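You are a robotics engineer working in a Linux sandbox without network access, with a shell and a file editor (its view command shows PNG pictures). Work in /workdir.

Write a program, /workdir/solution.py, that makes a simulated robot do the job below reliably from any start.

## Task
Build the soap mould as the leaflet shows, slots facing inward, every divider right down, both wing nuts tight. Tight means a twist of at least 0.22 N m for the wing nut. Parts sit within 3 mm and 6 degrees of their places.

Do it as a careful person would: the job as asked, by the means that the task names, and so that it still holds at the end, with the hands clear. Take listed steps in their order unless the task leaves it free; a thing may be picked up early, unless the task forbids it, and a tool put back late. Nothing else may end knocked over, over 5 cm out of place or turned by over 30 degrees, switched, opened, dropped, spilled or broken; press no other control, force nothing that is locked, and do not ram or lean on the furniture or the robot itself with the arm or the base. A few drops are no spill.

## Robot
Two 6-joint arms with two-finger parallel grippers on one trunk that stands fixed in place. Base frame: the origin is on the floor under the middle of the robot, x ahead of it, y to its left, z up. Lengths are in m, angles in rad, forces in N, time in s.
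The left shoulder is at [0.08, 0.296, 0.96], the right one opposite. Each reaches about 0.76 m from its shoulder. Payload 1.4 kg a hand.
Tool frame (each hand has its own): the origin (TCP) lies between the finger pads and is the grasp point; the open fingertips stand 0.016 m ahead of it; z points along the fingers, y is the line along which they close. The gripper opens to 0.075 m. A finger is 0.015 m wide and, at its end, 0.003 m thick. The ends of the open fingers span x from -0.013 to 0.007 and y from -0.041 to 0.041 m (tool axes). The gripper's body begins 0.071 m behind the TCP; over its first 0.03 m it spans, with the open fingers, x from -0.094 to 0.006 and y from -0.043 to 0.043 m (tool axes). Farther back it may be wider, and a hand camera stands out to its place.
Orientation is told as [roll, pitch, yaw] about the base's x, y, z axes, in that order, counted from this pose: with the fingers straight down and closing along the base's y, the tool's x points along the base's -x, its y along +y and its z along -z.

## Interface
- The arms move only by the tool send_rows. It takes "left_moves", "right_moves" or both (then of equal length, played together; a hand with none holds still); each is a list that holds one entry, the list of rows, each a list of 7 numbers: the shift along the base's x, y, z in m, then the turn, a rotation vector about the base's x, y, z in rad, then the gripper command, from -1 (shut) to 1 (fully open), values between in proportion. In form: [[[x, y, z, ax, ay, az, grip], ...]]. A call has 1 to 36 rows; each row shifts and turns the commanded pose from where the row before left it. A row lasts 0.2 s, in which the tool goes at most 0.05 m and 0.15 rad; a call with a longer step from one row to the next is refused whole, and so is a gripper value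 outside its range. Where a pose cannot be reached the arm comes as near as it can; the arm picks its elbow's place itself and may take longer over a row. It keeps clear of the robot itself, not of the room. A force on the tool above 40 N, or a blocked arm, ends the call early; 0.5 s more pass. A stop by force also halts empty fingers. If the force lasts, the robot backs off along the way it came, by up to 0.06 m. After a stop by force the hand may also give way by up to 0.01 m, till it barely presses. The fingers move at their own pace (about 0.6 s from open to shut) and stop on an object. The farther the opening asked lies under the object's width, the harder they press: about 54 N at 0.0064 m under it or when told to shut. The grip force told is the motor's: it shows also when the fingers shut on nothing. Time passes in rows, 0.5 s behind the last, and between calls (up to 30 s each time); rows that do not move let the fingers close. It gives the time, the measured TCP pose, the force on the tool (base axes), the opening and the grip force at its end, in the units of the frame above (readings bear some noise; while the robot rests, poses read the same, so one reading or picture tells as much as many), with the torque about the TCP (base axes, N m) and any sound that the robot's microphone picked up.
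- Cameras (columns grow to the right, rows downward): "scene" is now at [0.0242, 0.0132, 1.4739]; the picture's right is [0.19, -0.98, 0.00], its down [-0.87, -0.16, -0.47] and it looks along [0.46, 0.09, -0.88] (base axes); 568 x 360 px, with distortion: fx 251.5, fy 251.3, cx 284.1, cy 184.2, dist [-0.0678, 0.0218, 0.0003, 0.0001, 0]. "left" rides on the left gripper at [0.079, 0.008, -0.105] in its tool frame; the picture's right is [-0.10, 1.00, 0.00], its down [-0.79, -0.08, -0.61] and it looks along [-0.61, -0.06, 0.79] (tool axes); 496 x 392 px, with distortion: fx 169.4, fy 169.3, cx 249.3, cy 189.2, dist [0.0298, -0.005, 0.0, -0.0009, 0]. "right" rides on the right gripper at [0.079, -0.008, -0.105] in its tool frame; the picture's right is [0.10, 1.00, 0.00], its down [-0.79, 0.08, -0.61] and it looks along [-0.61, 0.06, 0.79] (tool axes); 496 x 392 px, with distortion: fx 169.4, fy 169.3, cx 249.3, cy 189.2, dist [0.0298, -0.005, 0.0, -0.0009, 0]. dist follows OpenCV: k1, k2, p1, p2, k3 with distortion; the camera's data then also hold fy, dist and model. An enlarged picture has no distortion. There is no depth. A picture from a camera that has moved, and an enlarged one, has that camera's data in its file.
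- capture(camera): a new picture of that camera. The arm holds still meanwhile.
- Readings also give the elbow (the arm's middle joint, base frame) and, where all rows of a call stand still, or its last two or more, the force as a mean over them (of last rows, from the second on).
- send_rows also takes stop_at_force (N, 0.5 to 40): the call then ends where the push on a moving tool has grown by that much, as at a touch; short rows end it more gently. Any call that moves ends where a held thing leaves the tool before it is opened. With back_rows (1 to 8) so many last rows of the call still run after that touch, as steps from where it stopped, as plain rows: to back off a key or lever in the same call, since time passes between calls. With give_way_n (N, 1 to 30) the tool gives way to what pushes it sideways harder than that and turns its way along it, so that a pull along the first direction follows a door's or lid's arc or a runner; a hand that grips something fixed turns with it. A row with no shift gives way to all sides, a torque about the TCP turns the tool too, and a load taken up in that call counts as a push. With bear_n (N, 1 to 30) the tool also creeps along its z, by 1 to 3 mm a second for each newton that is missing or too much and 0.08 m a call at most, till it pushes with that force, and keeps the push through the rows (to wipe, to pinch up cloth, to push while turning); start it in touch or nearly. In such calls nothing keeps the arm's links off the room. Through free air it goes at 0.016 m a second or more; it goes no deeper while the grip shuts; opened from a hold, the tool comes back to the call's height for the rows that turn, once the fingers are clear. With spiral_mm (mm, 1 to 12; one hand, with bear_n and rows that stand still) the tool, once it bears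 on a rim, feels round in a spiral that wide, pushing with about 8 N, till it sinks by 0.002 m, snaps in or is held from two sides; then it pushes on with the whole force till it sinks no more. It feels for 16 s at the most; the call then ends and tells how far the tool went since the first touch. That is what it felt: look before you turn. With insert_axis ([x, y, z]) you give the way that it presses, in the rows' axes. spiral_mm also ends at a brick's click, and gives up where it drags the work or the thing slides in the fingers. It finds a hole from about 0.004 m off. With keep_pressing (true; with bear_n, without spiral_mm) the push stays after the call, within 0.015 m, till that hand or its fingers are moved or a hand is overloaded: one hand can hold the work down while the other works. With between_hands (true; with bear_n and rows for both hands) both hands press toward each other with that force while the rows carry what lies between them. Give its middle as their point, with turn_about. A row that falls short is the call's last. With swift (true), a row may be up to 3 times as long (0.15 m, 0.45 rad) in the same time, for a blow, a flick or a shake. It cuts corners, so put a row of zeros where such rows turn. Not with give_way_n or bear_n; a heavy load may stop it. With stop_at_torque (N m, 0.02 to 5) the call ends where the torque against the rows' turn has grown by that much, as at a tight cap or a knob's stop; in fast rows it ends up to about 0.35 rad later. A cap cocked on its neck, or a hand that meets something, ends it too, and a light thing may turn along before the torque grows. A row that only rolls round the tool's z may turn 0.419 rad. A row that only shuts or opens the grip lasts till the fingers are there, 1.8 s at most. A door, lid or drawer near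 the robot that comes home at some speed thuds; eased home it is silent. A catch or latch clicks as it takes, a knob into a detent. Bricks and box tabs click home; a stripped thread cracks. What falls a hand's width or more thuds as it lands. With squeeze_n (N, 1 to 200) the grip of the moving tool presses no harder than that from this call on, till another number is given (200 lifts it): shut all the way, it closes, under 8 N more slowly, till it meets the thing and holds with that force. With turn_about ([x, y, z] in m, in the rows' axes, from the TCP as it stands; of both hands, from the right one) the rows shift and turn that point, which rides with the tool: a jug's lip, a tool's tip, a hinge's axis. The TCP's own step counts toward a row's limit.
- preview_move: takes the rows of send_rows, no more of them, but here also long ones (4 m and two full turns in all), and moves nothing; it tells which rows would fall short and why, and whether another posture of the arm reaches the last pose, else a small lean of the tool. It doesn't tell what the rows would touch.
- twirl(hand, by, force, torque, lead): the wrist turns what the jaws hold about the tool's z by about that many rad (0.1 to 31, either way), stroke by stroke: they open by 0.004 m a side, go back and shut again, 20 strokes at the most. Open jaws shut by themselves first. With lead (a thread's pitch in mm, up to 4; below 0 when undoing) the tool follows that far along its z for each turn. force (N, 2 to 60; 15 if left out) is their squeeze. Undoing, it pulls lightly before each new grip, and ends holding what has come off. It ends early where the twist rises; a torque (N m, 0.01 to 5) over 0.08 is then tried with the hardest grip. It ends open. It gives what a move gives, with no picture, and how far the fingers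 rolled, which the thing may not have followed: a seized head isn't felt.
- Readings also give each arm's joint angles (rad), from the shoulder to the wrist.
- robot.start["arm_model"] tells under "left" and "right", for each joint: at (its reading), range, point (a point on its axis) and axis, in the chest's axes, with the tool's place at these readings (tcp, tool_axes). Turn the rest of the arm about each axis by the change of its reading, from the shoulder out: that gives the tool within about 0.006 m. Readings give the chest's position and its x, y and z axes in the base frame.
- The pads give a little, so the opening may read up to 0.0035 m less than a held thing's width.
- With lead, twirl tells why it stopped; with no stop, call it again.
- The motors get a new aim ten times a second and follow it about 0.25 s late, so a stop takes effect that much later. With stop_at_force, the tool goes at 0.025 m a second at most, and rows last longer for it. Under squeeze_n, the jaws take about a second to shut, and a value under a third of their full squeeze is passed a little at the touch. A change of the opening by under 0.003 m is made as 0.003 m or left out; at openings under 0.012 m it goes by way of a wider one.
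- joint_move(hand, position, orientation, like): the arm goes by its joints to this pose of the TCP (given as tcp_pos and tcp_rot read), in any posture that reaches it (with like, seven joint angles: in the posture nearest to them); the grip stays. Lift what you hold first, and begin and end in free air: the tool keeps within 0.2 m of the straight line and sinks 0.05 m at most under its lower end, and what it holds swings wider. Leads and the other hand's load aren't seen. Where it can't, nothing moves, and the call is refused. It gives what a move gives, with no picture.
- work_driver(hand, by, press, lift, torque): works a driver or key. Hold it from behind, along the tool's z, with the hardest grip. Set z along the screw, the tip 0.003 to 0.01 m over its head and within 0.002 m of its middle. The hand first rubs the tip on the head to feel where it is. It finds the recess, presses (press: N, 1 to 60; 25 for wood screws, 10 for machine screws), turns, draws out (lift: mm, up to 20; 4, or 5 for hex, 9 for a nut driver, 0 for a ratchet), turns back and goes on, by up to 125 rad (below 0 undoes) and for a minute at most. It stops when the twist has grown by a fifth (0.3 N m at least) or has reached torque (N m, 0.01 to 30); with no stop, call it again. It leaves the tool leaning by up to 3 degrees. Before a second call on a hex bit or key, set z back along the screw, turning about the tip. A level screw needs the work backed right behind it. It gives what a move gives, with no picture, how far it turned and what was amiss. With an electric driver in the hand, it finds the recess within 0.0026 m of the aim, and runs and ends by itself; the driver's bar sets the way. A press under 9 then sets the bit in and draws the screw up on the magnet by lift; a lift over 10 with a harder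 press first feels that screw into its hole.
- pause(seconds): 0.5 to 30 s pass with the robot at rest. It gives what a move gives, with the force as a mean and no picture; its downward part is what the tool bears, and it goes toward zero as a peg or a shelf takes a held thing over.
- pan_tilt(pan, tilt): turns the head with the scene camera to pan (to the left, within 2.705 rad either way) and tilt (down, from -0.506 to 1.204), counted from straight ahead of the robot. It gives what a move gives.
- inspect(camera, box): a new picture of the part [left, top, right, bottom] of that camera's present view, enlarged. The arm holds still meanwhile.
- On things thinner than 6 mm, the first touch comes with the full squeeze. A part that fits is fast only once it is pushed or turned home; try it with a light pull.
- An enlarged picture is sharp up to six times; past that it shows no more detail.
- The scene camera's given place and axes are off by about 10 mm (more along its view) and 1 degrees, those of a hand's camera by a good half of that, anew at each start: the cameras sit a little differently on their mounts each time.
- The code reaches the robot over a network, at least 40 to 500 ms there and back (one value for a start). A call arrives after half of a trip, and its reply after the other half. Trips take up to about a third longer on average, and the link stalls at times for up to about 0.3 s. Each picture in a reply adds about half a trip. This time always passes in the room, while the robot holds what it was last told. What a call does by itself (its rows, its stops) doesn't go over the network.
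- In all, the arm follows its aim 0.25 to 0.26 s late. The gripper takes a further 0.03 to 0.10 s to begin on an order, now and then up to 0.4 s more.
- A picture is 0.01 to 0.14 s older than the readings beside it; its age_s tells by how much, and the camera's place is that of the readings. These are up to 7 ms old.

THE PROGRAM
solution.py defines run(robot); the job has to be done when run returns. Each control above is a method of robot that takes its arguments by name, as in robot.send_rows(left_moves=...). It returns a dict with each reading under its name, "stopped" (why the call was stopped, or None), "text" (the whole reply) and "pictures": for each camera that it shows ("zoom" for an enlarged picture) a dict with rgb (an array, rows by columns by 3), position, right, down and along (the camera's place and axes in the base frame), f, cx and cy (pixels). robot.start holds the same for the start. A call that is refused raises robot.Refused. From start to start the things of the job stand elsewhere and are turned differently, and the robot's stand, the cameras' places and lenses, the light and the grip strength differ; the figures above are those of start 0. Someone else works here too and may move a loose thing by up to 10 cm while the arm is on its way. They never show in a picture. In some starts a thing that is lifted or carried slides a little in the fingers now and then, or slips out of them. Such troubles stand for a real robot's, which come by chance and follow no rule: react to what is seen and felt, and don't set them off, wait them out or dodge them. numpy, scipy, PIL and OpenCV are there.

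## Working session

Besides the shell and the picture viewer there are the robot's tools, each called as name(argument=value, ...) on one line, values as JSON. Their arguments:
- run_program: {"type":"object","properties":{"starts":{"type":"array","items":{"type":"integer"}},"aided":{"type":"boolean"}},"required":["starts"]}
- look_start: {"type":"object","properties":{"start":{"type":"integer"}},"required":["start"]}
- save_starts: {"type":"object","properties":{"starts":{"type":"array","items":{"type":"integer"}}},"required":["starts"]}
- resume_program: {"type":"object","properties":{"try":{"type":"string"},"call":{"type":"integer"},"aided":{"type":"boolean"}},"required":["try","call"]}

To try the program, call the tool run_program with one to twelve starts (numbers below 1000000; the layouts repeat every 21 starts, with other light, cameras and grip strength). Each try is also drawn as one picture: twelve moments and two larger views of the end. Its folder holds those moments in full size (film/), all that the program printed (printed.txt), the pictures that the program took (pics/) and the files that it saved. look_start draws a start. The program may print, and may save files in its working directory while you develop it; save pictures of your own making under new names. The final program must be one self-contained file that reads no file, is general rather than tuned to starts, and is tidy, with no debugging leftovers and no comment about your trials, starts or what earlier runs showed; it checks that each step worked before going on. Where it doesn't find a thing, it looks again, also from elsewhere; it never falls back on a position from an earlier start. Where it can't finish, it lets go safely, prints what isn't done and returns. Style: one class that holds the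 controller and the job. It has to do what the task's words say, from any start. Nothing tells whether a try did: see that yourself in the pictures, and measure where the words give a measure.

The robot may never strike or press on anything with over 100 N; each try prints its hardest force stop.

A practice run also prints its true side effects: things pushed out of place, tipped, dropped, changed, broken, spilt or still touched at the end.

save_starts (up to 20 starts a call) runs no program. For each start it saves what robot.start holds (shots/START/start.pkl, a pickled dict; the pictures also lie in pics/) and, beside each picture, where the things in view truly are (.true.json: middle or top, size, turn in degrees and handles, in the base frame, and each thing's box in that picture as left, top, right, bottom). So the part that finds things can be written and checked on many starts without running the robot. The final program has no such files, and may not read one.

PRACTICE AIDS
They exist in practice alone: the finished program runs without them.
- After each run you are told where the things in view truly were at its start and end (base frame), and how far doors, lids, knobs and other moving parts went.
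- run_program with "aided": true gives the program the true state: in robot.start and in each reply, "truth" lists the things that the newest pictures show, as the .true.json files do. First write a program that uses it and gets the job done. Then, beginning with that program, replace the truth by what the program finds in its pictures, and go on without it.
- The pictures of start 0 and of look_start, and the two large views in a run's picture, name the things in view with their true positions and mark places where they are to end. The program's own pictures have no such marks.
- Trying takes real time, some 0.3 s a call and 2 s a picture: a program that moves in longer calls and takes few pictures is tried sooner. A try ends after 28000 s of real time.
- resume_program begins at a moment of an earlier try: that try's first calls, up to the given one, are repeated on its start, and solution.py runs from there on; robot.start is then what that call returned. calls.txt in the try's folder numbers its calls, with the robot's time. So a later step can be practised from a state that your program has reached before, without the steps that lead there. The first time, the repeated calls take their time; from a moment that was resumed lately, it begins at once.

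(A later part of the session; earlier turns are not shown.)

```bash
cd /workdir && cat src/d_parts.py src/d_plan.py
```

```text
# ------------------------------------------------------------------ the hand and the parts (sizes in mm)

BOTH = (1, -1)


@lru_cache(None)
def jaws(opening):
    """The two fingers, in the tool's frame."""
    cuts = ((16, -4.7, 2.8, 0), (-1, -22.6, 5.6, 0.8), (-15, -31, 8.8, 0.8), (-28, -39.6, 14.6, 0.8), (-60, -90, 24, 0.8))
    return make_shape("jaws", GREY, [np.array([[x, way * (opening / 2 + y), z] for z, slant, thick, inner in pair
                                       for x, y in ((7, inner), (7, thick), (slant, inner), (slant, inner + 2))])
                             for way in BOTH for pair in zip(cuts, cuts[1:])], step=2.0)


WRIST = make_shape("wrist", GREY, [box(-94, 6, -52, 52, -101, -68), rod(-44, 36, -240, -101, 8),
                          box(60, 100, -28, 28, -126, -84), box(6, 80, -14, 14, -130, -100)], step=8.0)

BASE = make_shape("base", DARK, [rod(110 * way, 3.85, 22, 88) for way in BOTH] +
                  [box(-135, 135, -75, 75, 4, 14), box(-135, 135, -46.3, 46.3, 14, 22)] +
                  [box(-135, 135, 59.7 * way, 75 * way, 14, 22) for way in BOTH] +
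                  [box(122.7 * end, 135 * end, 46.3 * way, 59.7 * way, 14, 22) for end in BOTH for way in BOTH],
                  metal=(0, 1))
SIDE = make_shape("long side", LIGHT, [box(-122, 122, -6, 2, 0, 48), box(-122, 122, 2, 6, 0, 8)] +
                  [box(a * way, b * way, 2, 6, 8, 48) for a, b in ((2.7, 41.8), (47.2, 86.3), (97.7, 122)) for way in BOTH])
END = make_shape("short end", LIGHT, [box(-50, 50, -5, 1, 0, 40)] + [box(2.7 * way, 50 * way, 1, 5, 0, 40) for way in BOTH], step=2.0)
SPINE = make_shape("long divider", WHITE, [box(-90, 90, -2, 2, 0, 17.5)] +
                   [box(a * way, b * way, -2, 2, 17.5, 36) for a, b in ((2.7, 41.8), (47.2, 90)) for way in BOTH])
CROSS = make_shape("cross divider", PURPLE, [box(-50, 50, -2, 2, 18.5, 36), upright_plate(((-16, 36), (-14, 54), (14, 54), (16, 36)), 2)] +
                   [box(2.7 * way, 50 * way, -2, 2, 0, 18.5) for way in BOTH], step=2.0)
BAR = make_shape("clamp bar", DARK, [box(-68, 68, -9, 9, 6, 16)] + [box(60 * way, 68 * way, -9, 9, 0, 6) for way in BOTH],
                 rings=[(16, 4.6, 1), (6, 4.6, -1)], step=2.0)
WING = np.array([(6.2, 2.2), (11.7, 3.7), (18.65, 12.5), (18.1, 18.3), (13.9, 19.3), (6.2, 10.6)])
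NUT = make_shape("wing nut", GOLD, [np.vstack([rod(0, 7.5, 0, 9.3), rod(0, 6.75, 10.2, 10.2)[::2]])] +
                 [upright_plate(WING * (way, 1), 1.55) for way in BOTH], rings=[(10.2, 4.3, 1), (0, 4.3, -1)], step=1.2)
BLOCK = make_shape("divider block", LIGHT, [box(-35, 35, -61, 61, 0, 6)] +
                   [box(-35, 35, max(y - 14.3, -61), min(y + 14.3, 61), 6, 14) for y in (-68, -34, 0, 34, 68)])
LEAFLET = make_shape("leaflet", WHITE, [np.array([[x, y, z] for x in (-210, 210) for y, z in ((-97, 0), (97, 0), (0, 270), (50, 270))])],
                     step=10.0)


def resting(shape, quarter):
    """The pose of a shape that lies on the origin, rolled by so many quarter turns about its length."""
    frame = pose(axes=turn([quarter * np.pi / 2, 0, 0]))
    corners = apply(frame, [shape.low, shape.high])
    return moved(frame, (*-corners.mean(0)[:2], -corners[:, 2].min()))


for kind, quarters in ((BLOCK, [0]), (SIDE, [0, 1, 3]), (END, [0, 1, 3]), (SPINE, [1]), (CROSS, [1]),
                       (BAR, [0, 1, 2]), (NUT, [1, 0])):
    kind.rests = [resting(kind, quarter) for quarter in quarters]
    kind.yaws = np.radians({GOLD: [0, 180, *range(30, 180, 30), *range(210, 360, 30)], LIGHT: [0, 180]}.get(kind.colour, [0]))
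BASE.rests, BASE.yaws = [np.eye(4)], np.zeros(1)
LOOSE = (SIDE, END, SPINE, CROSS, BAR, NUT)
RACK = [(SPINE, level(0, 0.051, 0.006))] + [(CROSS, level(0, y, 0.006)) for y in (0.017, -0.017, -0.051)]

FIXED = np.full(6, 1e-5)
PLAY = np.array([0.7 * MM, 0.4 * MM, 0.4 * MM, 0.7 * DEG, 0.2 * DEG, 0.2 * DEG])
ON_THREAD = np.array([0.3 * MM, 0.3 * MM, 1.5 * MM, 0.3 * DEG, 0.3 * DEG, 8 * DEG])
IN_HAND = np.array([1.5 * MM, 0.6 * MM, 0.3 * MM, 0.6 * DEG, 0.2 * DEG, 0.6 * DEG])
SLIPPED = np.array([4 * MM, 1 * MM, 4 * MM, 1.5 * DEG, 3 * DEG, 1.5 * DEG])
SINKING = np.array([1.5 * MM, 0.3 * MM, 6 * MM, 0.4 * DEG, 3 * DEG, 0.2 * DEG])


def pinches(width, places, tilts, facing=np.eye(3), pad=(1, 16), spare=24, sink=0):
    """Grasps across a width, with the pad's point (tool x, z) at each of the places (x, y, z, cost) on a part.

    A positive tilt leans the hand toward its camera. The jaws first open wider by spare, and are set down
    deeper by sink, so that they feel the table.
    """
    return [Record(tool=pose(np.multiply(place, MM), facing @ turn(UP * flip) @ turn([0, -tilt * DEG, 0]) @ FINGERS_DOWN)
                   @ pose((-pad[0] * MM, 0, -pad[1] * MM)),
                   width=width * MM, opening=(width + spare) * MM, cost=cost, sink=sink * MM)
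            for *place, cost in places for flip in (0, np.pi) for tilt in tilts]


def both_ways(z, costs):
    return [(x, 0, z, cost) for offset, cost in costs.items() for x in {offset, -offset}]


TILTS = (-30, -20, -10, 0, 10, 20, 30, 38, 45)
SIDE.grasps = pinches(12, both_ways(30, {0: 0, 25: 0, 55: 0.1, 72: 0.5}), TILTS)
END.grasps = pinches(10, both_ways(25, {0: 0, 20: 0.1, 28: 0.2, 38: 0.8}), TILTS)
SPINE.grasps = pinches(4, both_ways(21, {22: 0, 65: 0.5}), TILTS, spare=20)
CROSS.grasps = pinches(4, both_ways(40, {0: 0}), TILTS, spare=20)
BAR.grasps = pinches(18, both_ways(10, {0: 0, 22: 0.1, 45: 0.8}), TILTS)
NUT.grasps = pinches(37, [(0, 0, 14, 0)], range(-130, 131, 5), turn(UP * np.pi / 2), pad=(1, 13), spare=16, sink=4)
TURNING = pinches(15, [(0, 0, 5.5, 0)], [0], pad=(1, 13), spare=20)
NUT.grasps += TURNING
BASE.grasps = [grasp for yaw in range(0, 180, 15)
               for grasp in pinches(8, both_ways(44, {110: 0}), TILTS[2:], turn(UP * yaw * DEG), pad=(0, 5), spare=30)]
for kind in (SIDE, END, SPINE, CROSS, BAR):
    for grasp in kind.grasps:  # the camera should see the end of the part that lies under it
        x, _, z = apply(inv(grasp.tool), kind.corners).T
        grasp.cost += min(3, 100 * max(0, (x - 0.15 * z).max() - 0.075))

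SIDE.seats = [level(0, -0.053, 0.014), level(0, 0.053, 0.014, np.pi)]
END.seats = [level(0.092 * way, 0, 0.022, way * np.pi / 2) for way in BOTH]
SPINE.seats = [level(0, 0, 0.022)]
CROSS.seats = [level(x, 0, 0.022, np.pi / 2) for x in (0.0445, 0, -0.0445)]
BAR.seats = [level(0.11 * way, 0, 0.056, np.pi / 2) for way in BOTH]
NUT.seats = [level(0.11 * way, 0, 0.072) for way in BOTH]
SIDE.drop, END.drop, SPINE.drop, CROSS.drop, BAR.drop, NUT.drop = 0.008, 0.04, 0.04, 0.04, 0.026, 0.016


# ------------------------------------------------------------------ finding things on the table

CELL = 2 * MM
CORNER = np.array([0.1, -0.7])
CELLS = (700, 420)
LAYER, LAYERS = 4 * MM, 18
STEADY = np.diag([2 * MM] * 3 + [0.3 * DEG] * 3) ** 2
ROUGH = np.diag([20 * MM] * 3 + [3.5 * DEG] * 3) ** 2


def map_to_view(view, camera, height):
    """The homography from a level map over the table, whose rows run along x and columns along y, to a view."""
    plane = inv(camera)[:3] @ [[0, CELL, CORNER[0]], [CELL, 0, CORNER[1]], [0, 0, TABLE + height], [0, 0, 1]]
    return np.array([[view.f, 0, view.centre[0]], [0, view.f, view.centre[1]], [0, 0, 1]]) @ plane


def from_above(view, camera, image, height):
    """A picture of a view laid on a level map."""
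    mapping = map_to_view(view, camera, height)
    laid = cv2.warpPerspective(image, mapping, CELLS, flags=cv2.INTER_NEAREST | cv2.WARP_INVERSE_MAP)
    depth = np.add.outer(mapping[2, 1] * np.arange(CELLS[1]), mapping[2, 0] * np.arange(CELLS[0]) + mapping[2, 2])
    return laid * (depth > 0.02)


def disc(diameter):
    size = 2 * round(diameter / CELL / 2) + 1
    return cv2.getStructuringElement(cv2.MORPH_ELLIPSE, (size, size))


def patches(mask):
    """The connected patches of a map, the largest first: their cells' places, and the rectangle round them."""
    count, labels, stats, _ = cv2.connectedComponentsWithStats(mask.astype(np.uint8))
    for index in 1 + np.argsort(-stats[1:, cv2.CC_STAT_AREA]):
        points = np.argwhere(labels == index) * CELL + CORNER
        centre, (length, width), angle = cv2.minAreaRect(points.astype(np.float32))
        yield Record(points=points, centre=centre, length=max(length, width) + CELL, width=min(length, width) + CELL,
                     yaw=angle * DEG + (np.pi / 2 if width > length else 0))


def spot_base(view, camera):
    """The base as a body posed in the camera's frame, or None."""
    labels = from_above(view, camera, view.labels, 18 * MM)
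    wood = cv2.morphologyEx((labels & DARK > 0).astype(np.uint8), cv2.MORPH_CLOSE, disc(8 * MM))
    for patch in patches(cv2.morphologyEx(wood, cv2.MORPH_OPEN, disc(0.05))):
        if 0.2 < patch.length < 0.36 and 0.09 < patch.width < 0.22:
            body = Record(shape=BASE, pose=inv(camera) @ level(*patch.centre, TABLE, patch.yaw), held=True,
                          slack=np.repeat([0.02, 0.06], 3))
            fit([view], np.eye(4), ROUGH, [body], reaches=(36, 24, 16, 10, 6, 4, 3, 2))
            if body.match > 0.8 and body.support > 300:
                return body
    return None


def cells_of(points):
    """Row and column in the map of each point."""
    return tuple(((points[..., :2] - CORNER) / CELL).round().astype(int).clip(0, np.array(CELLS[::-1]) - 1).T)


def footprint(points, margin=0.0):
    """The map's cells that lie under the hull of some points, or within a margin of it."""
    mask = np.zeros(CELLS[::-1], np.uint8)
    rows, columns = cells_of(points)
    cv2.fillConvexPoly(mask, cv2.convexHull(np.c_[columns, rows].astype(np.int32)), 1)
    return cv2.dilate(mask, disc(2 * margin)) > 0


def carve(shots, known=(), top=None):
    """For each colour, how sure it is that a place over the table has it: a stack of maps, one for each LAYER.

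    shots are (view, camera) pairs; what they show of the known things, or beside the table top, is left out.
    """
    colours = (GREEN, WHITE, LIGHT, DARK, GOLD, PURPLE)
    votes = np.zeros((len(colours), LAYERS, *CELLS[::-1]), np.float32)
    for view, camera in shots:
        masks = {colour: view.labels & colour for colour in colours}
        masks[GREEN] = cv2.erode(masks[GREEN], np.ones((3, 3)))
        masks[LIGHT] = cv2.morphologyEx(masks[LIGHT], cv2.MORPH_OPEN, np.ones((3, 3)))
        masks[GOLD] = cv2.dilate(masks[GOLD], np.ones((3, 3)))
        labels = sum(masks.values())
        if top is not None:
            ground = cv2.warpPerspective(top.astype(np.uint8), map_to_view(view, camera, 0), tuple(view.size))
            labels[ground == 0] &= GREEN
        for thing in known:
            hidden = cv2.dilate(silhouette(view, thing.shape, inv(camera) @ thing.pose), np.ones((5, 5)))
            labels[hidden > 0] &= ~np.uint8(thing.shape.colour | GOLD)
        away = np.indices(CELLS[::-1]).T * CELL + CORNER - camera[:2, 3]
        weight = ((np.square(away).sum(2).T + (camera[2, 3] - TABLE) ** 2) ** -2).astype(np.float32, order="C")
        for layer in range(LAYERS):
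            laid = from_above(view, camera, labels, layer * LAYER)
            for count, colour in zip(votes[:, layer], colours):
                cv2.accumulate(weight, count, laid & colour)
    seen = votes.sum(0) + 1e-6
    shares = {colour: count / (0.7 * count + 0.3 * seen + 3 * votes[0]) for colour, count in zip(colours, votes)}
    return shares | {GREEN: votes[0] / seen}


def search(shares, members, allowed, yaws=np.arange(90) * 4 * DEG):
    """The place on the table where a group of (shape, pose) fills the carved colours best, and its score."""
    probes = []
    for shape, frame in members:
        chosen = np.flatnonzero(shape.convex & ~shape.round & ~shape.metal & (shape.at[:, 2] < 0.06))
        chosen = chosen[np.linspace(0, len(chosen) - 1, 60 // len(members) + 10).astype(int)]
        for reach, worth in ((-1.5 * MM, 1), (7 * MM, -1)):
            probes.append((shares[shape.colour], apply(frame, shape.at[chosen] + reach * shape.out[chosen]),
                           worth / len(chosen) / len(members)))

    def scores(cells, yaw):
        total = 0
        for share, points, worth in probes:
            offsets = (points @ turn(UP * yaw).T / (CELL, CELL, LAYER)).round().astype(int)
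            index = offsets[:, 2].clip(0, LAYERS - 1) * share[0].size + offsets[:, 0] * CELLS[0] + offsets[:, 1]
            total += worth * share.take(np.add.outer(cells @ (CELLS[0], 1), index), mode="clip").sum(1)
        return total

    def best(cells, angles):
        table = np.array([scores(cells, yaw) for yaw in angles])
        row, column = np.unravel_index(table.argmax(), table.shape)
        return table.max(), cells[column], angles[row]

    cells = 2 * np.argwhere(allowed[::2, ::2])
    if not len(cells):
        return 0, np.eye(4)
    _, cell, yaw = best(cells, yaws)
    score, cell, yaw = best(cell + np.argwhere(np.ones((7, 7))) - 3, yaw + np.arange(-6, 7) * DEG)
    return score, level(*(cell * CELL + CORNER), TABLE, yaw)


def map_table(shots):
    """The cells of the table top, and the leaflet's pose."""
    shares = carve(shots)
    green = cv2.morphologyEx((shares[GREEN][0] > 0.6).astype(np.uint8), cv2.MORPH_OPEN, disc(0.02))
    points = next(patches(green)).points
    far = footprint(points) & footprint(box(0.6, 1, -1, 1, 0, 0))
    behind = far & (shares[GREEN][0] < 0.3)
    behind[::4] = behind[:, ::4] = False
    leaflet = search(shares, [(LEAFLET, np.eye(4))], behind, np.arange(-120, -59, 4) * DEG)[1]
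    top = far.astype(np.uint8)
    top[cells_of(points)] = 1
    top = cv2.morphologyEx(np.pad(top, 60), cv2.MORPH_CLOSE, disc(0.2))[60:-60, 60:-60]
    return cv2.erode(top, disc(0.016)) > 0, leaflet


def locate(shots, top, allowed, known, wanted):
    """Gives each wanted group of parts its likeliest place on the table, and other guesses there.

    A group is a list of parts that keep their places to each other. Returns the groups that were not found.
    """
    known, missing, last = list(known), [], None
    for group in wanted:
        first = group[0]
        if first.shape is not last:
            shares, last = carve(shots, known, top), first.shape
        free = allowed & ~np.any([footprint(apply(k.pose, k.shape.corners), 8 * MM) for k in known], 0)
        layouts = [[rest @ inv(first.pose) @ part.pose for part in group] for rest in first.shape.rests]

        def guess(frames, cells):
            """Tries the places where the last member's middle may be."""
            middle = apply(frames[-1], group[-1].shape.middle)
            members = [(part.shape, pose(middle * (-1, -1, 0)) @ frame) for part, frame in zip(group, frames)]
            layer = 3 if group[-1].shape is BASE else min(round(middle[2] / LAYER), LAYERS - 1)
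            score, place = search(shares, members, cells & (shares[group[-1].shape.colour][layer] > 0.35))
            return score + 0.1 * (frames is layouts[0]), place @ members[0][1]

        score, place = max((guess(frames, free) for frames in layouts), key=lambda entry: entry[0])
        if score < 0.22:
            missing.append(group)
            continue
        near = free & footprint(apply(place, first.shape.middle)[None], 0.04)
        others = [guess(frames, near) for frames in layouts] if len(group) == 1 else [(score, place)]
        change = place @ inv(first.pose)
        for part in group:
            part.pose = change @ part.pose
        first.guesses = [frame for value, frame in others if value > 0.12]
        DEBUG('located', first.shape.name, np.array([v for v, _ in others]), place[:3, 3] * 1e3, round(yaw_of(place) / DEG))
        known += group
    return missing
```

```bash
cd /workdir && cat src/e_core.py
```

```text
# ------------------------------------------------------------------ the job

SHIVER = np.array([0.5, 1.1, -0.8, 0.7, -0.65, -0.7]) * DEG
FOLDED = np.array([0, -0.2, 0.3, 1.35, 0, 0])
STRETCHED = np.array([0, 0.45, -0.45, 1.35, 0, 0])
CARRY = np.array([0, 0.1, 0.05, 1.35, 0, 0])
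WIDE_OPEN = 0.075
RELEASE = 0.01
FEELING = (0, 2 * MM, 0, 3 * MM, 3 * MM, 4 * MM, 0, 5 * MM, 5 * MM)
NUT_OPEN = 0.052
TIGHT = 0.22
SETBACKS = 12
STROKE = np.linspace(np.pi / 2, -np.pi / 2, 13)
SLOPS = list(product((0, -10, 10, -20, 20, -35, 35, -50, 50), (0, -7, 7, -15, 15, -25, 25, -35, 35)))
ASIDE = 0.69


class Setback(Exception):
    """A step did not work out."""


class MouldBuilder:
    """Controls both arms and builds the mould."""

    def __init__(self, robot):
        self.robot = robot
        self.parts = []
        self.reserved = False
        self.arms = [self.make_arm(side) for side in ("left", "right")]
        self.note(robot.start)

    # -------------------------------------------------------------- moving

    def make_arm(self, side):
        start = self.robot.start
        chain = make_chain(start["arm_model"][side], np.array(start["chest position"]))
        tool = self.read_pose(start, side)
        angles = inverse(chain, tool)[0]
        outward = np.sign(chain.points[0, 1]) * np.eye(6)[0]
        view = make_view(start["pictures"][side])
        return Record(side=side, outward=outward, chain=chain, angles=angles, aim=angles, sag=np.zeros(6),
                      offsets=np.zeros(6), fix=np.eye(4), opening=WIDE_OPEN, load=None, resting=False,
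                      mount=inv(tool) @ view.stated, lens=Record(f=view.f, centre=view.centre, size=view.size))

    @staticmethod
    def read_pose(reply, side):
        axes = Rotation.from_euler("xyz", reply[side + "_tcp_rot"]).as_matrix() @ FINGERS_DOWN
        return pose(reply[side + "_tcp_pos"], axes)

    def note(self, reply):
        """Takes in the readings of a reply."""
        self.reply = reply
        for arm in self.arms:
            arm.angles = inverse(arm.chain, self.read_pose(reply, arm.side))[0]
            arm.width = reply[arm.side + "_gripper_width"]
            arm.force, arm.torque = (np.array(reply[arm.side + key]) for key in ("_ft_force", "_torque"))

    @staticmethod
    def posture(arm):
        """The joint angles as they truly are."""
        return arm.angles + arm.offsets

    def tool(self, arm):
        return arm.fix @ forward(arm.chain, self.posture(arm))

    @staticmethod
    def solve(arm, tools):
        return inverse(arm.chain, inv(arm.fix) @ tools)

    def send(self, arm, aims, **options):
        """Sends one row for each commanded posture. Returns why the robot stopped early, if it did."""
        for first in range(0, len(aims), 36):
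            batch = np.vstack([arm.aim, aims[first:first + 36]])
            tools = forward(arm.chain, batch)
            rows = np.c_[gap(tools[:-1], tools[1:]), np.full(len(batch) - 1, 2 * arm.opening / WIDE_OPEN - 1)]
            self.note(self.robot.send_rows(**{arm.side + "_moves": [rows.tolist()]}, **options))
            arm.resting, stopped = False, self.reply["stopped"]
            arm.aim = arm.angles if stopped else batch[-1]
            if stopped:
                return stopped
        return None

    def glide(self, arm, postures, pace=1.0, shiver=0.0, **options):
        """Moves through true postures. A shiver, which dies away at the end, keeps the joints from sticking."""
        pace = min(pace, 0.6) if shiver else pace
        path = spaced(arm.chain, np.vstack([arm.aim + arm.offsets - arm.sag, postures]), 0.04 * pace, 0.12 * pace)
        if shiver:
            path = np.vstack([path, [path[-1]] * 4])
            left = np.arange(len(path))[::-1]
            path += np.outer((-1) ** left * (left / 4).clip(0, 1), shiver * SHIVER)
        return self.send(arm, path - arm.offsets + arm.sag, **options)

    def slide(self, arm, *goals, **options):
        """Moves the tool along straight lines through the given poses."""
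        tools = [arm.fix @ forward(arm.chain, arm.aim + arm.offsets - arm.sag)]
        for goal in goals:
            start, step = tools[-1], gap(tools[-1], goal)
            count = 1 + int(max(norm(step[:3]) / 0.015, norm(step[3:]) / 0.1))
            tools += [moved(start, *np.split(step * (k + 1) / count, 2)) for k in range(count)]
        return self.glide(arm, self.solve(arm, np.array(tools[1:]))[0], **options)

    def settle(self, arm, goal, within=1.2 * MM, tries=3, pace=0.4):
        """Moves to a pose in free air and corrects until the tool is there; what a joint lacks is its sag."""
        for _ in range(tries):
            self.slide(arm, goal, pace=pace, shiver=1)
            miss = gap(self.tool(arm), goal)
            arm.sag = (arm.sag + 0.5 * (self.solve(arm, goal)[0] - self.posture(arm))).clip(-3 * DEG, 3 * DEG)
            if norm(miss[:3]) < within and norm(miss[3:]) < within / 0.15:
                break

    def grip(self, arm, opening, **options):
        arm.opening = opening
        self.send(arm, arm.aim[None], **options)

    def other(self, arm):
        return self.arms[arm is self.arms[0]]

    @staticmethod
    def hand(tool, opening, load=None):
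        """The shapes and poses of a hand and its load."""
        return [(jaws(round(opening / MM)), tool), (WRIST, tool)] + ([(load.shape, tool @ load.held)] if load else [])

    def things(self, *left_out):
        """The shapes and poses of what stands on the table."""
        loads = [arm.load for arm in self.arms if arm.load]
        return [(part.shape, part.pose) for part in self.parts if part not in loads and part not in left_out]

    @staticmethod
    def room(members, things, enough=0.03):
        """How far some shapes stay from others, from the table and from the walls, up to a bound."""
        least = enough
        for shape, frame in members:
            corners = apply(frame, shape.corners)
            height = corners[:, 2].min() - TABLE
            least = min(least, height + (0.012 if shape is not WRIST and height > -1 * MM else 0),
                        ASIDE - np.abs(corners[:, 1]).max())
            for thing in things:
                least = clearance(shape, frame, *thing, least) if least > 0 else least
        return least

    def travel(self, arm, goal, alone=True):
        """Moves to a posture, swinging as far up on the way as it takes to keep clear of everything."""
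        other = self.other(arm)
        if alone:
            self.rest(other)
        things = self.things() + self.hand(self.tool(other), other.width, other.load)
        start, arm.fix = self.posture(arm), np.eye(4)

        def room_at(posture):
            return self.room(self.hand(forward(arm.chain, posture), arm.opening, arm.load), things)

        needed, ways = min(0.025, 0.8 * room_at(start), 0.8 * room_at(goal)), []
        for shares in sorted(product((0, 0.15, 0.4, 1), repeat=2), key=sum):
            vias = [end + share * (CARRY - end) * (0, 1, 1, 1, 1, 0) for end, share in zip((start, goal), shares)]
            path = spaced(arm.chain, np.array([start, *vias, goal]), 0.025, 0.15)
            ways.append((min(map(room_at, path)), [*vias, goal]))
            if ways[-1][0] >= needed:
                break
        if stopped := self.glide(arm, max(ways, key=lambda way: way[0])[1], pace=0.7 if arm.load else 1):
            raise Setback(f"the {arm.side} arm was stopped on its way ({stopped})")

    def rest(self, arm):
        if not arm.resting:
            self.travel(arm, FOLDED + 25 * DEG * arm.outward, alone=False)
            arm.resting = True

    # -------------------------------------------------------------- looking

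    def camera(self, arm):
        return self.tool(arm) @ arm.mount

    def picture(self, arm, points=None, rim=12):
        """A view through the hand's camera, enlarged to the given points (camera's frame) if there are any."""
        if points is None:
            return make_view(self.robot.capture(camera=arm.side)["pictures"][arm.side])
        size = arm.lens.size
        pixels = project(arm.lens, points).clip(0, size)
        half = size / 2 * ((np.ptp(pixels, axis=0) + 2 * rim) / size).max().clip(1 / 6, 1)
        middle = ((pixels.min(0) + pixels.max(0)) / 2).clip(half, size - half)
        corners = np.r_[middle - half, middle + half].round().astype(int).tolist()
        return make_view(self.robot.inspect(camera=arm.side, box=corners)["pictures"]["zoom"])

    def vantages(self, arm, point, distance, heading, slant=0.0):
        """Postures that have a point in the free part of the picture, the nearest to the wishes first."""
        radial = np.arctan2(*(point - arm.chain.points[0])[1::-1])
        turns, slants, ranges = (a.ravel() for a in np.meshgrid(np.arange(-8, 9) * 15 * DEG, np.arange(8) * 9 * DEG,
                                                                distance * np.array([1, 1.25, 1.6])))
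        facing = turn(np.outer(radial + turns, UP))
        axes = facing @ turn(np.outer(16 * DEG - slants, (0, 1, 0))) @ FINGERS_DOWN
        sight = facing @ np.c_[np.sin(slants), 0 * slants, -np.cos(slants)][..., None]
        eyes = point - ranges[:, None] * sight[..., 0]
        postures, room = self.solve(arm, pose(eyes - axes @ arm.mount[:3, 3], axes))
        room[eyes[:, 0] < 0.1] = 0  # too near the trunk
        cost = np.abs(wrap(radial + turns - heading)) + np.abs(slants - slant) + 2 * np.log(ranges / distance)
        order = np.argsort(cost)
        return postures[order[room[order] > 0.1]]

    def survey(self):
        """Looks over the whole table with both hands. Returns each view with its arm and joint readings."""
        shots = []
        for arm in self.arms:
            self.rest(arm)
        for arm in [each for each in self.arms if not each.load]:
            arm.opening = WIDE_OPEN
            for swing, posture in ((20, STRETCHED), (-15, STRETCHED), (-50, STRETCHED),
                                   (-60, FOLDED), (-20, FOLDED), (25, FOLDED)):
                self.glide(arm, posture + swing * DEG * arm.outward)
                shots.append(Record(arm=arm, angles=arm.angles, view=self.picture(arm)))
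        return shots

    @staticmethod
    def camera_of(shot):
        return forward(shot.arm.chain, shot.angles + shot.arm.offsets) @ shot.arm.mount

    def sight_fingers(self, arm):
        """Measures where the camera sits on the hand. Returns that pose and the share of the fingers found."""
        fingers = Record(shape=jaws(round(arm.width / MM)), pose=inv(arm.mount), held=True,
                         slack=np.repeat([0.01, 0.007], 3))
        view = self.picture(arm, apply(fingers.pose, box(0, 0, -0.05, 0.05, -0.03, 0.03)))
        fit([view], np.eye(4), ROUGH, [fingers], reaches=(50, 35, 20, 12, 8, 6, 5))
        return inv(fingers.pose), fingers.match

    def calibrate(self, shots):
        """Finds the joints' offsets and the cameras' mounts from several views of the fingers and of the base."""
        found = [(body.match * body.support, self.camera_of(shot) @ body.pose) for shot in shots
                 if (body := spot_base(shot.view, self.camera_of(shot)))]
        if not found:
            raise Setback("the base is not in sight")
        rough = max(found, key=lambda entry: entry[0])[1]
        sightings = []
        for arm in self.arms:
            mounts, radial = [], np.arctan2(*(rough[:3, 3] - arm.chain.points[0])[1::-1])
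            for aside, distance, slant in ((0, 0.36, 40), (50, 0.3, 0), (25, 0.36, 0), (0, 0.3, 0),
                                           (-25, 0.3, 40), (-50, 0.3, 0)):
                self.glide(arm, self.vantages(arm, rough[:3, 3], distance, radial + aside * DEG, slant * DEG)[0],
                           shiver=1)
                if sum(match > 0.85 for _, match in mounts) < 2:
                    mounts.append(self.sight_fingers(arm))
                view = self.picture(arm)
                body = spot_base(view, self.camera(arm))
                if body:
                    close = self.picture(arm, apply(body.pose, BASE.at))
                    fit([close], np.eye(4), ROUGH, [body], reaches=(24, 16, 10, 6, 4, 3, 2, 2))
                if body and body.match > 0.8:
                    if np.dot((self.camera(arm) @ body.pose)[:3, 0], rough[:3, 0]) < 0:
                        body.pose = body.pose @ level(0, 0, 0, np.pi)
                    sightings.append(Record(arm=arm, angles=arm.angles, base=body.pose))
                shots.append(Record(arm=arm, angles=arm.angles, view=view))
            best = max(match for _, match in mounts)
            changes = [gap(arm.mount, mount) for mount, match in mounts if match > 0.8 * best]
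            arm.mount = moved(arm.mount, *np.split(np.median(changes, 0), 2))
            self.rest(arm)
        mounts = [arm.mount for arm in self.arms]

        def misfit(values):
            for arm, mount, (offsets, change) in zip(self.arms, mounts, values[3:].reshape(2, 2, 6)):
                arm.offsets, arm.mount = offsets, pose(change[:3], turn(change[3:])) @ mount
            base = level(*values[:2], TABLE, values[2])
            gaps = [gap(self.camera_of(s), base @ inv(s.base)) / np.repeat([1.2 * MM, 0.2 * DEG], 3) for s in sightings]
            return np.r_[np.ravel(gaps), values[3:] / np.tile(np.repeat([2 * DEG, 0.6 * MM, 0.3 * DEG], (6, 3, 3)), 2)]

        result = least_squares(misfit, np.r_[rough[:2, 3], yaw_of(rough), np.zeros(24)], loss="soft_l1")
        misfit(result.x)
        DEBUG('cal', len(sightings), result.x[:2] * 1e3, result.x[2] / DEG, result.fun[:-24].reshape(-1, 6).std(0),
              result.x[3:].reshape(2, 12) * np.repeat([57.3, 1e3, 57.3], (6, 3, 3)))
        for arm in self.arms:
            arm.chain.limits = arm.chain.limits + arm.offsets[:, None]
        return level(*result.x[:2], TABLE, result.x[2])
```

```bash
cd /workdir && cat src/f_find.py src/g_plan.py
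```

```text
    def add_part(self, shape, frame=np.eye(4), on=None):
        """on is the part that carries this one; guesses are the poses it may have until it has been examined."""
        part = Record(number=len(self.parts), shape=shape, pose=frame, on=on, held=None, guesses=[], done=False)
        self.parts.append(part)
        return part

    def group(self, part):
        """The part that stands on the table under this one, or itself, followed by all that it carries."""
        root = part.on or part
        return [root] + [other for other in self.parts if other.on is root]

    def take_stock(self):
        """Calibrates the arms and finds everything on the table."""
        shots = self.survey()
        base = self.calibrate(shots)
        self.top, leaflet = map_table([(shot.view, self.camera_of(shot)) for shot in shots])
        self.ground = self.top & footprint(box(0, 0.8, -ASIDE, ASIDE, 0, 0))
        self.ground &= ~footprint(apply(leaflet, box(-0.21, 0.21, -0.095, 0.4, 0, 0)))
        known = [self.add_part(LEAFLET, leaflet), self.add_part(BASE, base)]
        self.base, self.block = known[1], self.add_part(BLOCK)
        for shape, frame in RACK:
            self.add_part(shape, frame, self.block)
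        for shape in (SIDE, SIDE, BAR, BAR, END, END, NUT, NUT):
            self.add_part(shape)
        self.search_table(shots, known)

    def search_table(self, shots, known):
        """Finds all but the known parts in the shots, and looks again from other places for any that are missing."""
        wanted = [self.group(part) for part in self.parts if not part.on and part not in known]
        for x in (0.4, 0.62, None):
            views = [(shot.view, self.camera_of(shot)) for shot in shots]
            missing = locate(views, self.top, self.ground, known, wanted)
            if not missing:
                return
            for arm, y in product(self.arms if x else [], (0.45, 0.25, 0.05)):
                point = np.array([x, y * arm.outward[0], TABLE])
                self.rest(self.other(arm))
                self.glide(arm, self.vantages(arm, point, 0.32, 0)[0])
                shots.append(Record(arm=arm, angles=arm.angles, view=self.picture(arm)))
        raise Setback(f"a {missing[0][0].shape.name} is nowhere to be seen")

    @staticmethod
    def body(part):
        slack = FIXED if not part.on else ON_THREAD if part.shape is NUT else PLAY
        return Record(shape=part.shape, pose=part.pose, held=False, slack=slack)

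    def match(self, arm, views, group, doubt, reaches):
        """Fits a group of parts, which may have shifted on the table, and the hand's load to some views."""
        camera, centre = self.camera(arm), apply(group[0].pose, group[0].shape.middle)
        shifts = np.c_[np.eye(6)[:, :2] * doubt[0], np.r_[np.cross(UP, camera[:3, 3] - centre), UP] * doubt[1]]
        bodies = [self.body(part) for part in group]
        if arm.load:
            bodies.append(Record(shape=arm.load.shape, pose=inv(arm.mount) @ arm.load.held, held=True, slack=IN_HAND))
        near = [thing for thing in self.things(*(self.parts[part.number] for part in group))
                if norm(thing[1][:3, 3] - centre) < 0.25]
        covers = [(shape, inv(camera) @ frame) for shape, frame in near + self.hand(self.tool(arm), arm.width)[:1]]
        result = fit(views, camera, STEADY + shifts @ shifts.T, bodies, covers, reaches)
        change = camera @ inv(result.camera)
        result.shift = about(centre, UP * turn_of(change), (apply(change, centre) - centre) * (1, 1, 0))
        result.fix, result.bodies = result.shift @ inv(change), bodies
        result.view, result.covers = views[-1], covers
        return result

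    def accept(self, arm, group, result):
        """Takes a match for true: what is level in it goes to the parts, the rest corrects the arm."""
        for part, body in zip(group, result.bodies):
            part.pose = result.shift @ body.pose
        arm.fix = result.fix @ arm.fix
        if arm.load:
            arm.load.held = arm.mount @ result.bodies[-1].pose

    def look(self, arm, part, *spots, doubt=(4 * MM, 1.5 * DEG)):
        """Measures a part that is about where it was, with its group and the load. Says whether it was there.

        Each of the spots, which are sets of points, gets an enlarged picture.
        """
        group, views = self.group(part), []
        for points in spots or [apply(part.pose, part.shape.at)]:
            points = apply(inv(self.camera(arm)), points)
            spread = doubt[0] / np.median(norm(points, axis=1))
            views.append(self.picture(arm, points, 6 + 2 * spread * arm.lens.f))
        result = self.match(arm, views, group, doubt, narrowing(2.5 * spread * views[-1].f))
        REPORT(self, arm, 'look', part, result)
        if not made_out([body for body, member in zip(result.bodies, group) if part in (member, member.on)]):
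            return None
        self.accept(arm, group, result)
        return result

    def go_and_see(self, part, distance, aside=0.0, slant=20 * DEG):
        """Brings the nearer hand's camera over a part. Returns that arm."""
        point = apply(part.pose, part.shape.middle)
        arm = min(self.arms, key=lambda each: norm(point - each.chain.points[0]))
        radial, things = np.arctan2(*(point - arm.chain.points[0])[1::-1]), self.things()
        arm.fix, arm.opening = np.eye(4), WIDE_OPEN
        for posture in self.vantages(arm, point, distance, radial + aside, slant):
            if self.room(self.hand(forward(arm.chain, posture), WIDE_OPEN), things) >= 0.03:
                self.travel(arm, posture)
                return arm
        raise Setback(f"there is no place to look at the {part.shape.name} from")

    def examine(self, part):
        """Settles from close by how a part lies, out of its guesses and their look-alikes."""
        group, shape = self.group(part), part.shape
        layout = [inv(group[0].pose) @ member.pose for member in group]
        for aside in (0, 45 * DEG, -45 * DEG):
            arm = self.go_and_see(part, 0.17 + 0.5 * shape.high[0], aside)
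            guesses = part.guesses or [part.pose]
            for margin, yaws in ((0.02, shape.yaws), (0.004, shape.yaws[:2])):
                points = np.vstack([apply(inv(self.camera(arm)) @ member.pose, member.shape.at) for member in group])
                distance = np.median(norm(points, axis=1))
                view = self.picture(arm, points, 6 + margin * arm.lens.f / distance)
                results = []
                for guess, yaw in product(guesses, yaws):
                    frame = about(apply(guess, shape.middle), UP * yaw) @ guess
                    trial = [Record(**vars(member) | dict(pose=frame @ place)) for member, place in zip(group, layout)]
                    results.append(self.match(arm, [view], trial, (margin / 2, 8 * margin),
                                              narrowing(margin * view.f / distance)))
                results.sort(key=lambda result: -sum(body.score for body in result.bodies))
                DEBUG('  scores', np.array([sum(body.score for body in result.bodies) for result in results[:8]]))
                REPORT(self, arm, 'examine', part, results[0])
                if results[0].bodies[0].match < 0.6:
                    break
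                self.accept(arm, group, results[0])
                guesses = [result.shift @ result.bodies[0].pose for result in results[:2]]
            else:
                part.guesses = []
                return
        raise Setback(f"the {shape.name} is not where it seemed to be")

    # -------------------------------------------------------------- planning

    def effort(self, arm, tools):
        """How awkward it is to come down on each tool pose; infinite out of reach."""
        room = np.minimum(inverse(arm.chain, tools)[1], inverse(arm.chain, raised(tools, 0.06))[1])
        return np.where(room > 0.04, 0.15 / room.clip(0.04, 0.5) + 3 * (1 + tools[..., 2, 2]), np.inf)

    def cheapest(self, arm, tools, extra, openings, things):
        """In each column of a table of tool poses the best one that is in reach and free: its cost and its row."""
        table = self.effort(arm, tools) + extra
        costs, rows = np.full(len(openings), np.inf), np.zeros(len(openings), int)
        for column, opening in enumerate(openings):
            for row in np.argsort(table[:, column])[:4]:
                if table[row, column] < costs[column] and table[row, column] < costs.min() + 6:
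                    room = self.room(self.hand(tools[row, column], opening), things, 0.015)
                    cost = table[row, column] + 6 * (1 - room / 0.015) ** 2
                    if room > 1.2 * MM and cost < costs[column]:
                        costs[column], rows[column] = cost, row
        return costs, rows

    def spots(self, part, rests):
        """Free places on the table for a part in the given rests, and a cost for each."""
        blocked = ~self.ground | self.reserved
        for shape, frame in self.things(part):
            blocked |= footprint(apply(frame, shape.corners))
        space = cv2.distanceTransform((~blocked).astype(np.uint8), cv2.DIST_L2, 5) * CELL
        x, y, yaw = (a.ravel() for a in np.meshgrid(np.arange(0.24, 0.57, 0.03), np.arange(-0.54, 0.55, 0.03),
                                                    np.arange(12) * 30 * DEG))
        places = pose(np.c_[x, y, 0 * x + TABLE], turn(np.outer(yaw, UP)))
        length = part.shape.high[0]
        gaps = np.min([space[cells_of(places[:, :3, 3] + along * places[:, :3, 0])]
                       for along in np.linspace(-length, length, 11)], 0) - np.ptp(apply(rests[0], part.shape.corners)[:, 1]) / 2
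        costs = 2 * norm(places[:, :2, 3] - part.pose[:2, 3], axis=1) + 30 * (0.05 - gaps).clip(0) + 3 * np.abs(x - 0.38)
        costs += 20 * (np.min([norm(places[:, :2, 3] - arm.chain.points[0, :2], axis=1) for arm in self.arms], 0) - 0.42).clip(0)
        free = gaps > 0.02
        return np.concatenate([places[free] @ rest for rest in rests]), np.tile(costs[free], len(rests))

    def plan(self, part, goals, extra=0.0):
        """Chooses the arm and the grasp that take a part to one of the goals, or else to a handier place.

        extra is a cost for each arm, goal and grasp.
        """
        grasps = part.shape.grasps
        tools, costs = np.array([grasp.tool for grasp in grasps]), np.array([grasp.cost for grasp in grasps])
        wide, narrow = [grasp.opening for grasp in grasps], [grasp.width + RELEASE for grasp in grasps]
        things = self.things(part)
        slops = [(yaw, roll) for yaw, roll in SLOPS if not part.on or abs(yaw) <= 20 and abs(roll) <= 8]
        slops = slops[:1] if part.shape is NUT else slops
        tips = apply(part.pose, (tools @ (0, 0, 0.01, 1))[:, :3])
        spins = [turn_of(turn(UP * yaw * DEG) @ turn(part.pose[:3, 0] * roll * DEG)) for yaw, roll in slops]
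        approaches = np.array([[about(tip, spin) for tip in tips] for spin in spins]) @ part.pose @ tools
        penalty = np.array([[(abs(yaw) / 15 + abs(roll) / 8) + 2 * bool(yaw or roll)] for yaw, roll in slops])
        picks = [self.cheapest(arm, approaches, costs + penalty, wide, things) for arm in self.arms]

        def best(frames, puts):
            totals = np.array([pick[0] + put[0] for pick, put in zip(picks, puts)])
            side, column = np.unravel_index(totals.argmin(), totals.shape)
            row = picks[side][1][column]
            return Record(cost=totals.min(), arm=self.arms[side], grasp=grasps[column], index=puts[side][1][column],
                          goal=frames[puts[side][1][column]], slop=slops[row],
                          approach=inv(part.pose) @ approaches[row, column], direct=frames is goals)

        puts = [self.cheapest(arm, goals[:, None] @ tools, costs + more, narrow, things)
                for arm, more in zip(self.arms, np.broadcast_to(extra, (2, len(goals), len(grasps))))]
        plans = [best(goals, puts)]
        if plans[0].cost > 3 + np.min(extra):
            upright = part.pose[2, 2] > 0.7 or part.shape is not NUT
            frames, detours = self.spots(part, [np.eye(4)] if upright else NUT.rests[:1])
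            table = frames[:, None] @ tools
            onward = np.min([(self.effort(arm, table) + put[0]).min(1) for arm, put in zip(self.arms, puts)], 0)
            plans.append(best(frames, [self.cheapest(arm, table, (detours + onward + 2)[:, None], narrow, things)
                                       for arm in self.arms]))
        plan = min(plans, key=lambda entry: entry.cost)
        DEBUG('plan', part.shape.name, np.array([p.cost for p in plans]), plan.arm.side, 'slop', plan.slop, 'tip', plan.grasp.tool[:3, 3] * 1e3,
              'tilt', [round(np.arcsin(-(T @ plan.grasp.tool)[2, 0]) / DEG) for T in (part.pose, plan.goal)], 'to', plan.goal[:3, 3] * 1e3, round(yaw_of(plan.goal) / DEG))
        if plan.cost == np.inf:
            raise Setback(f"the {part.shape.name} is out of reach")
        return plan
```

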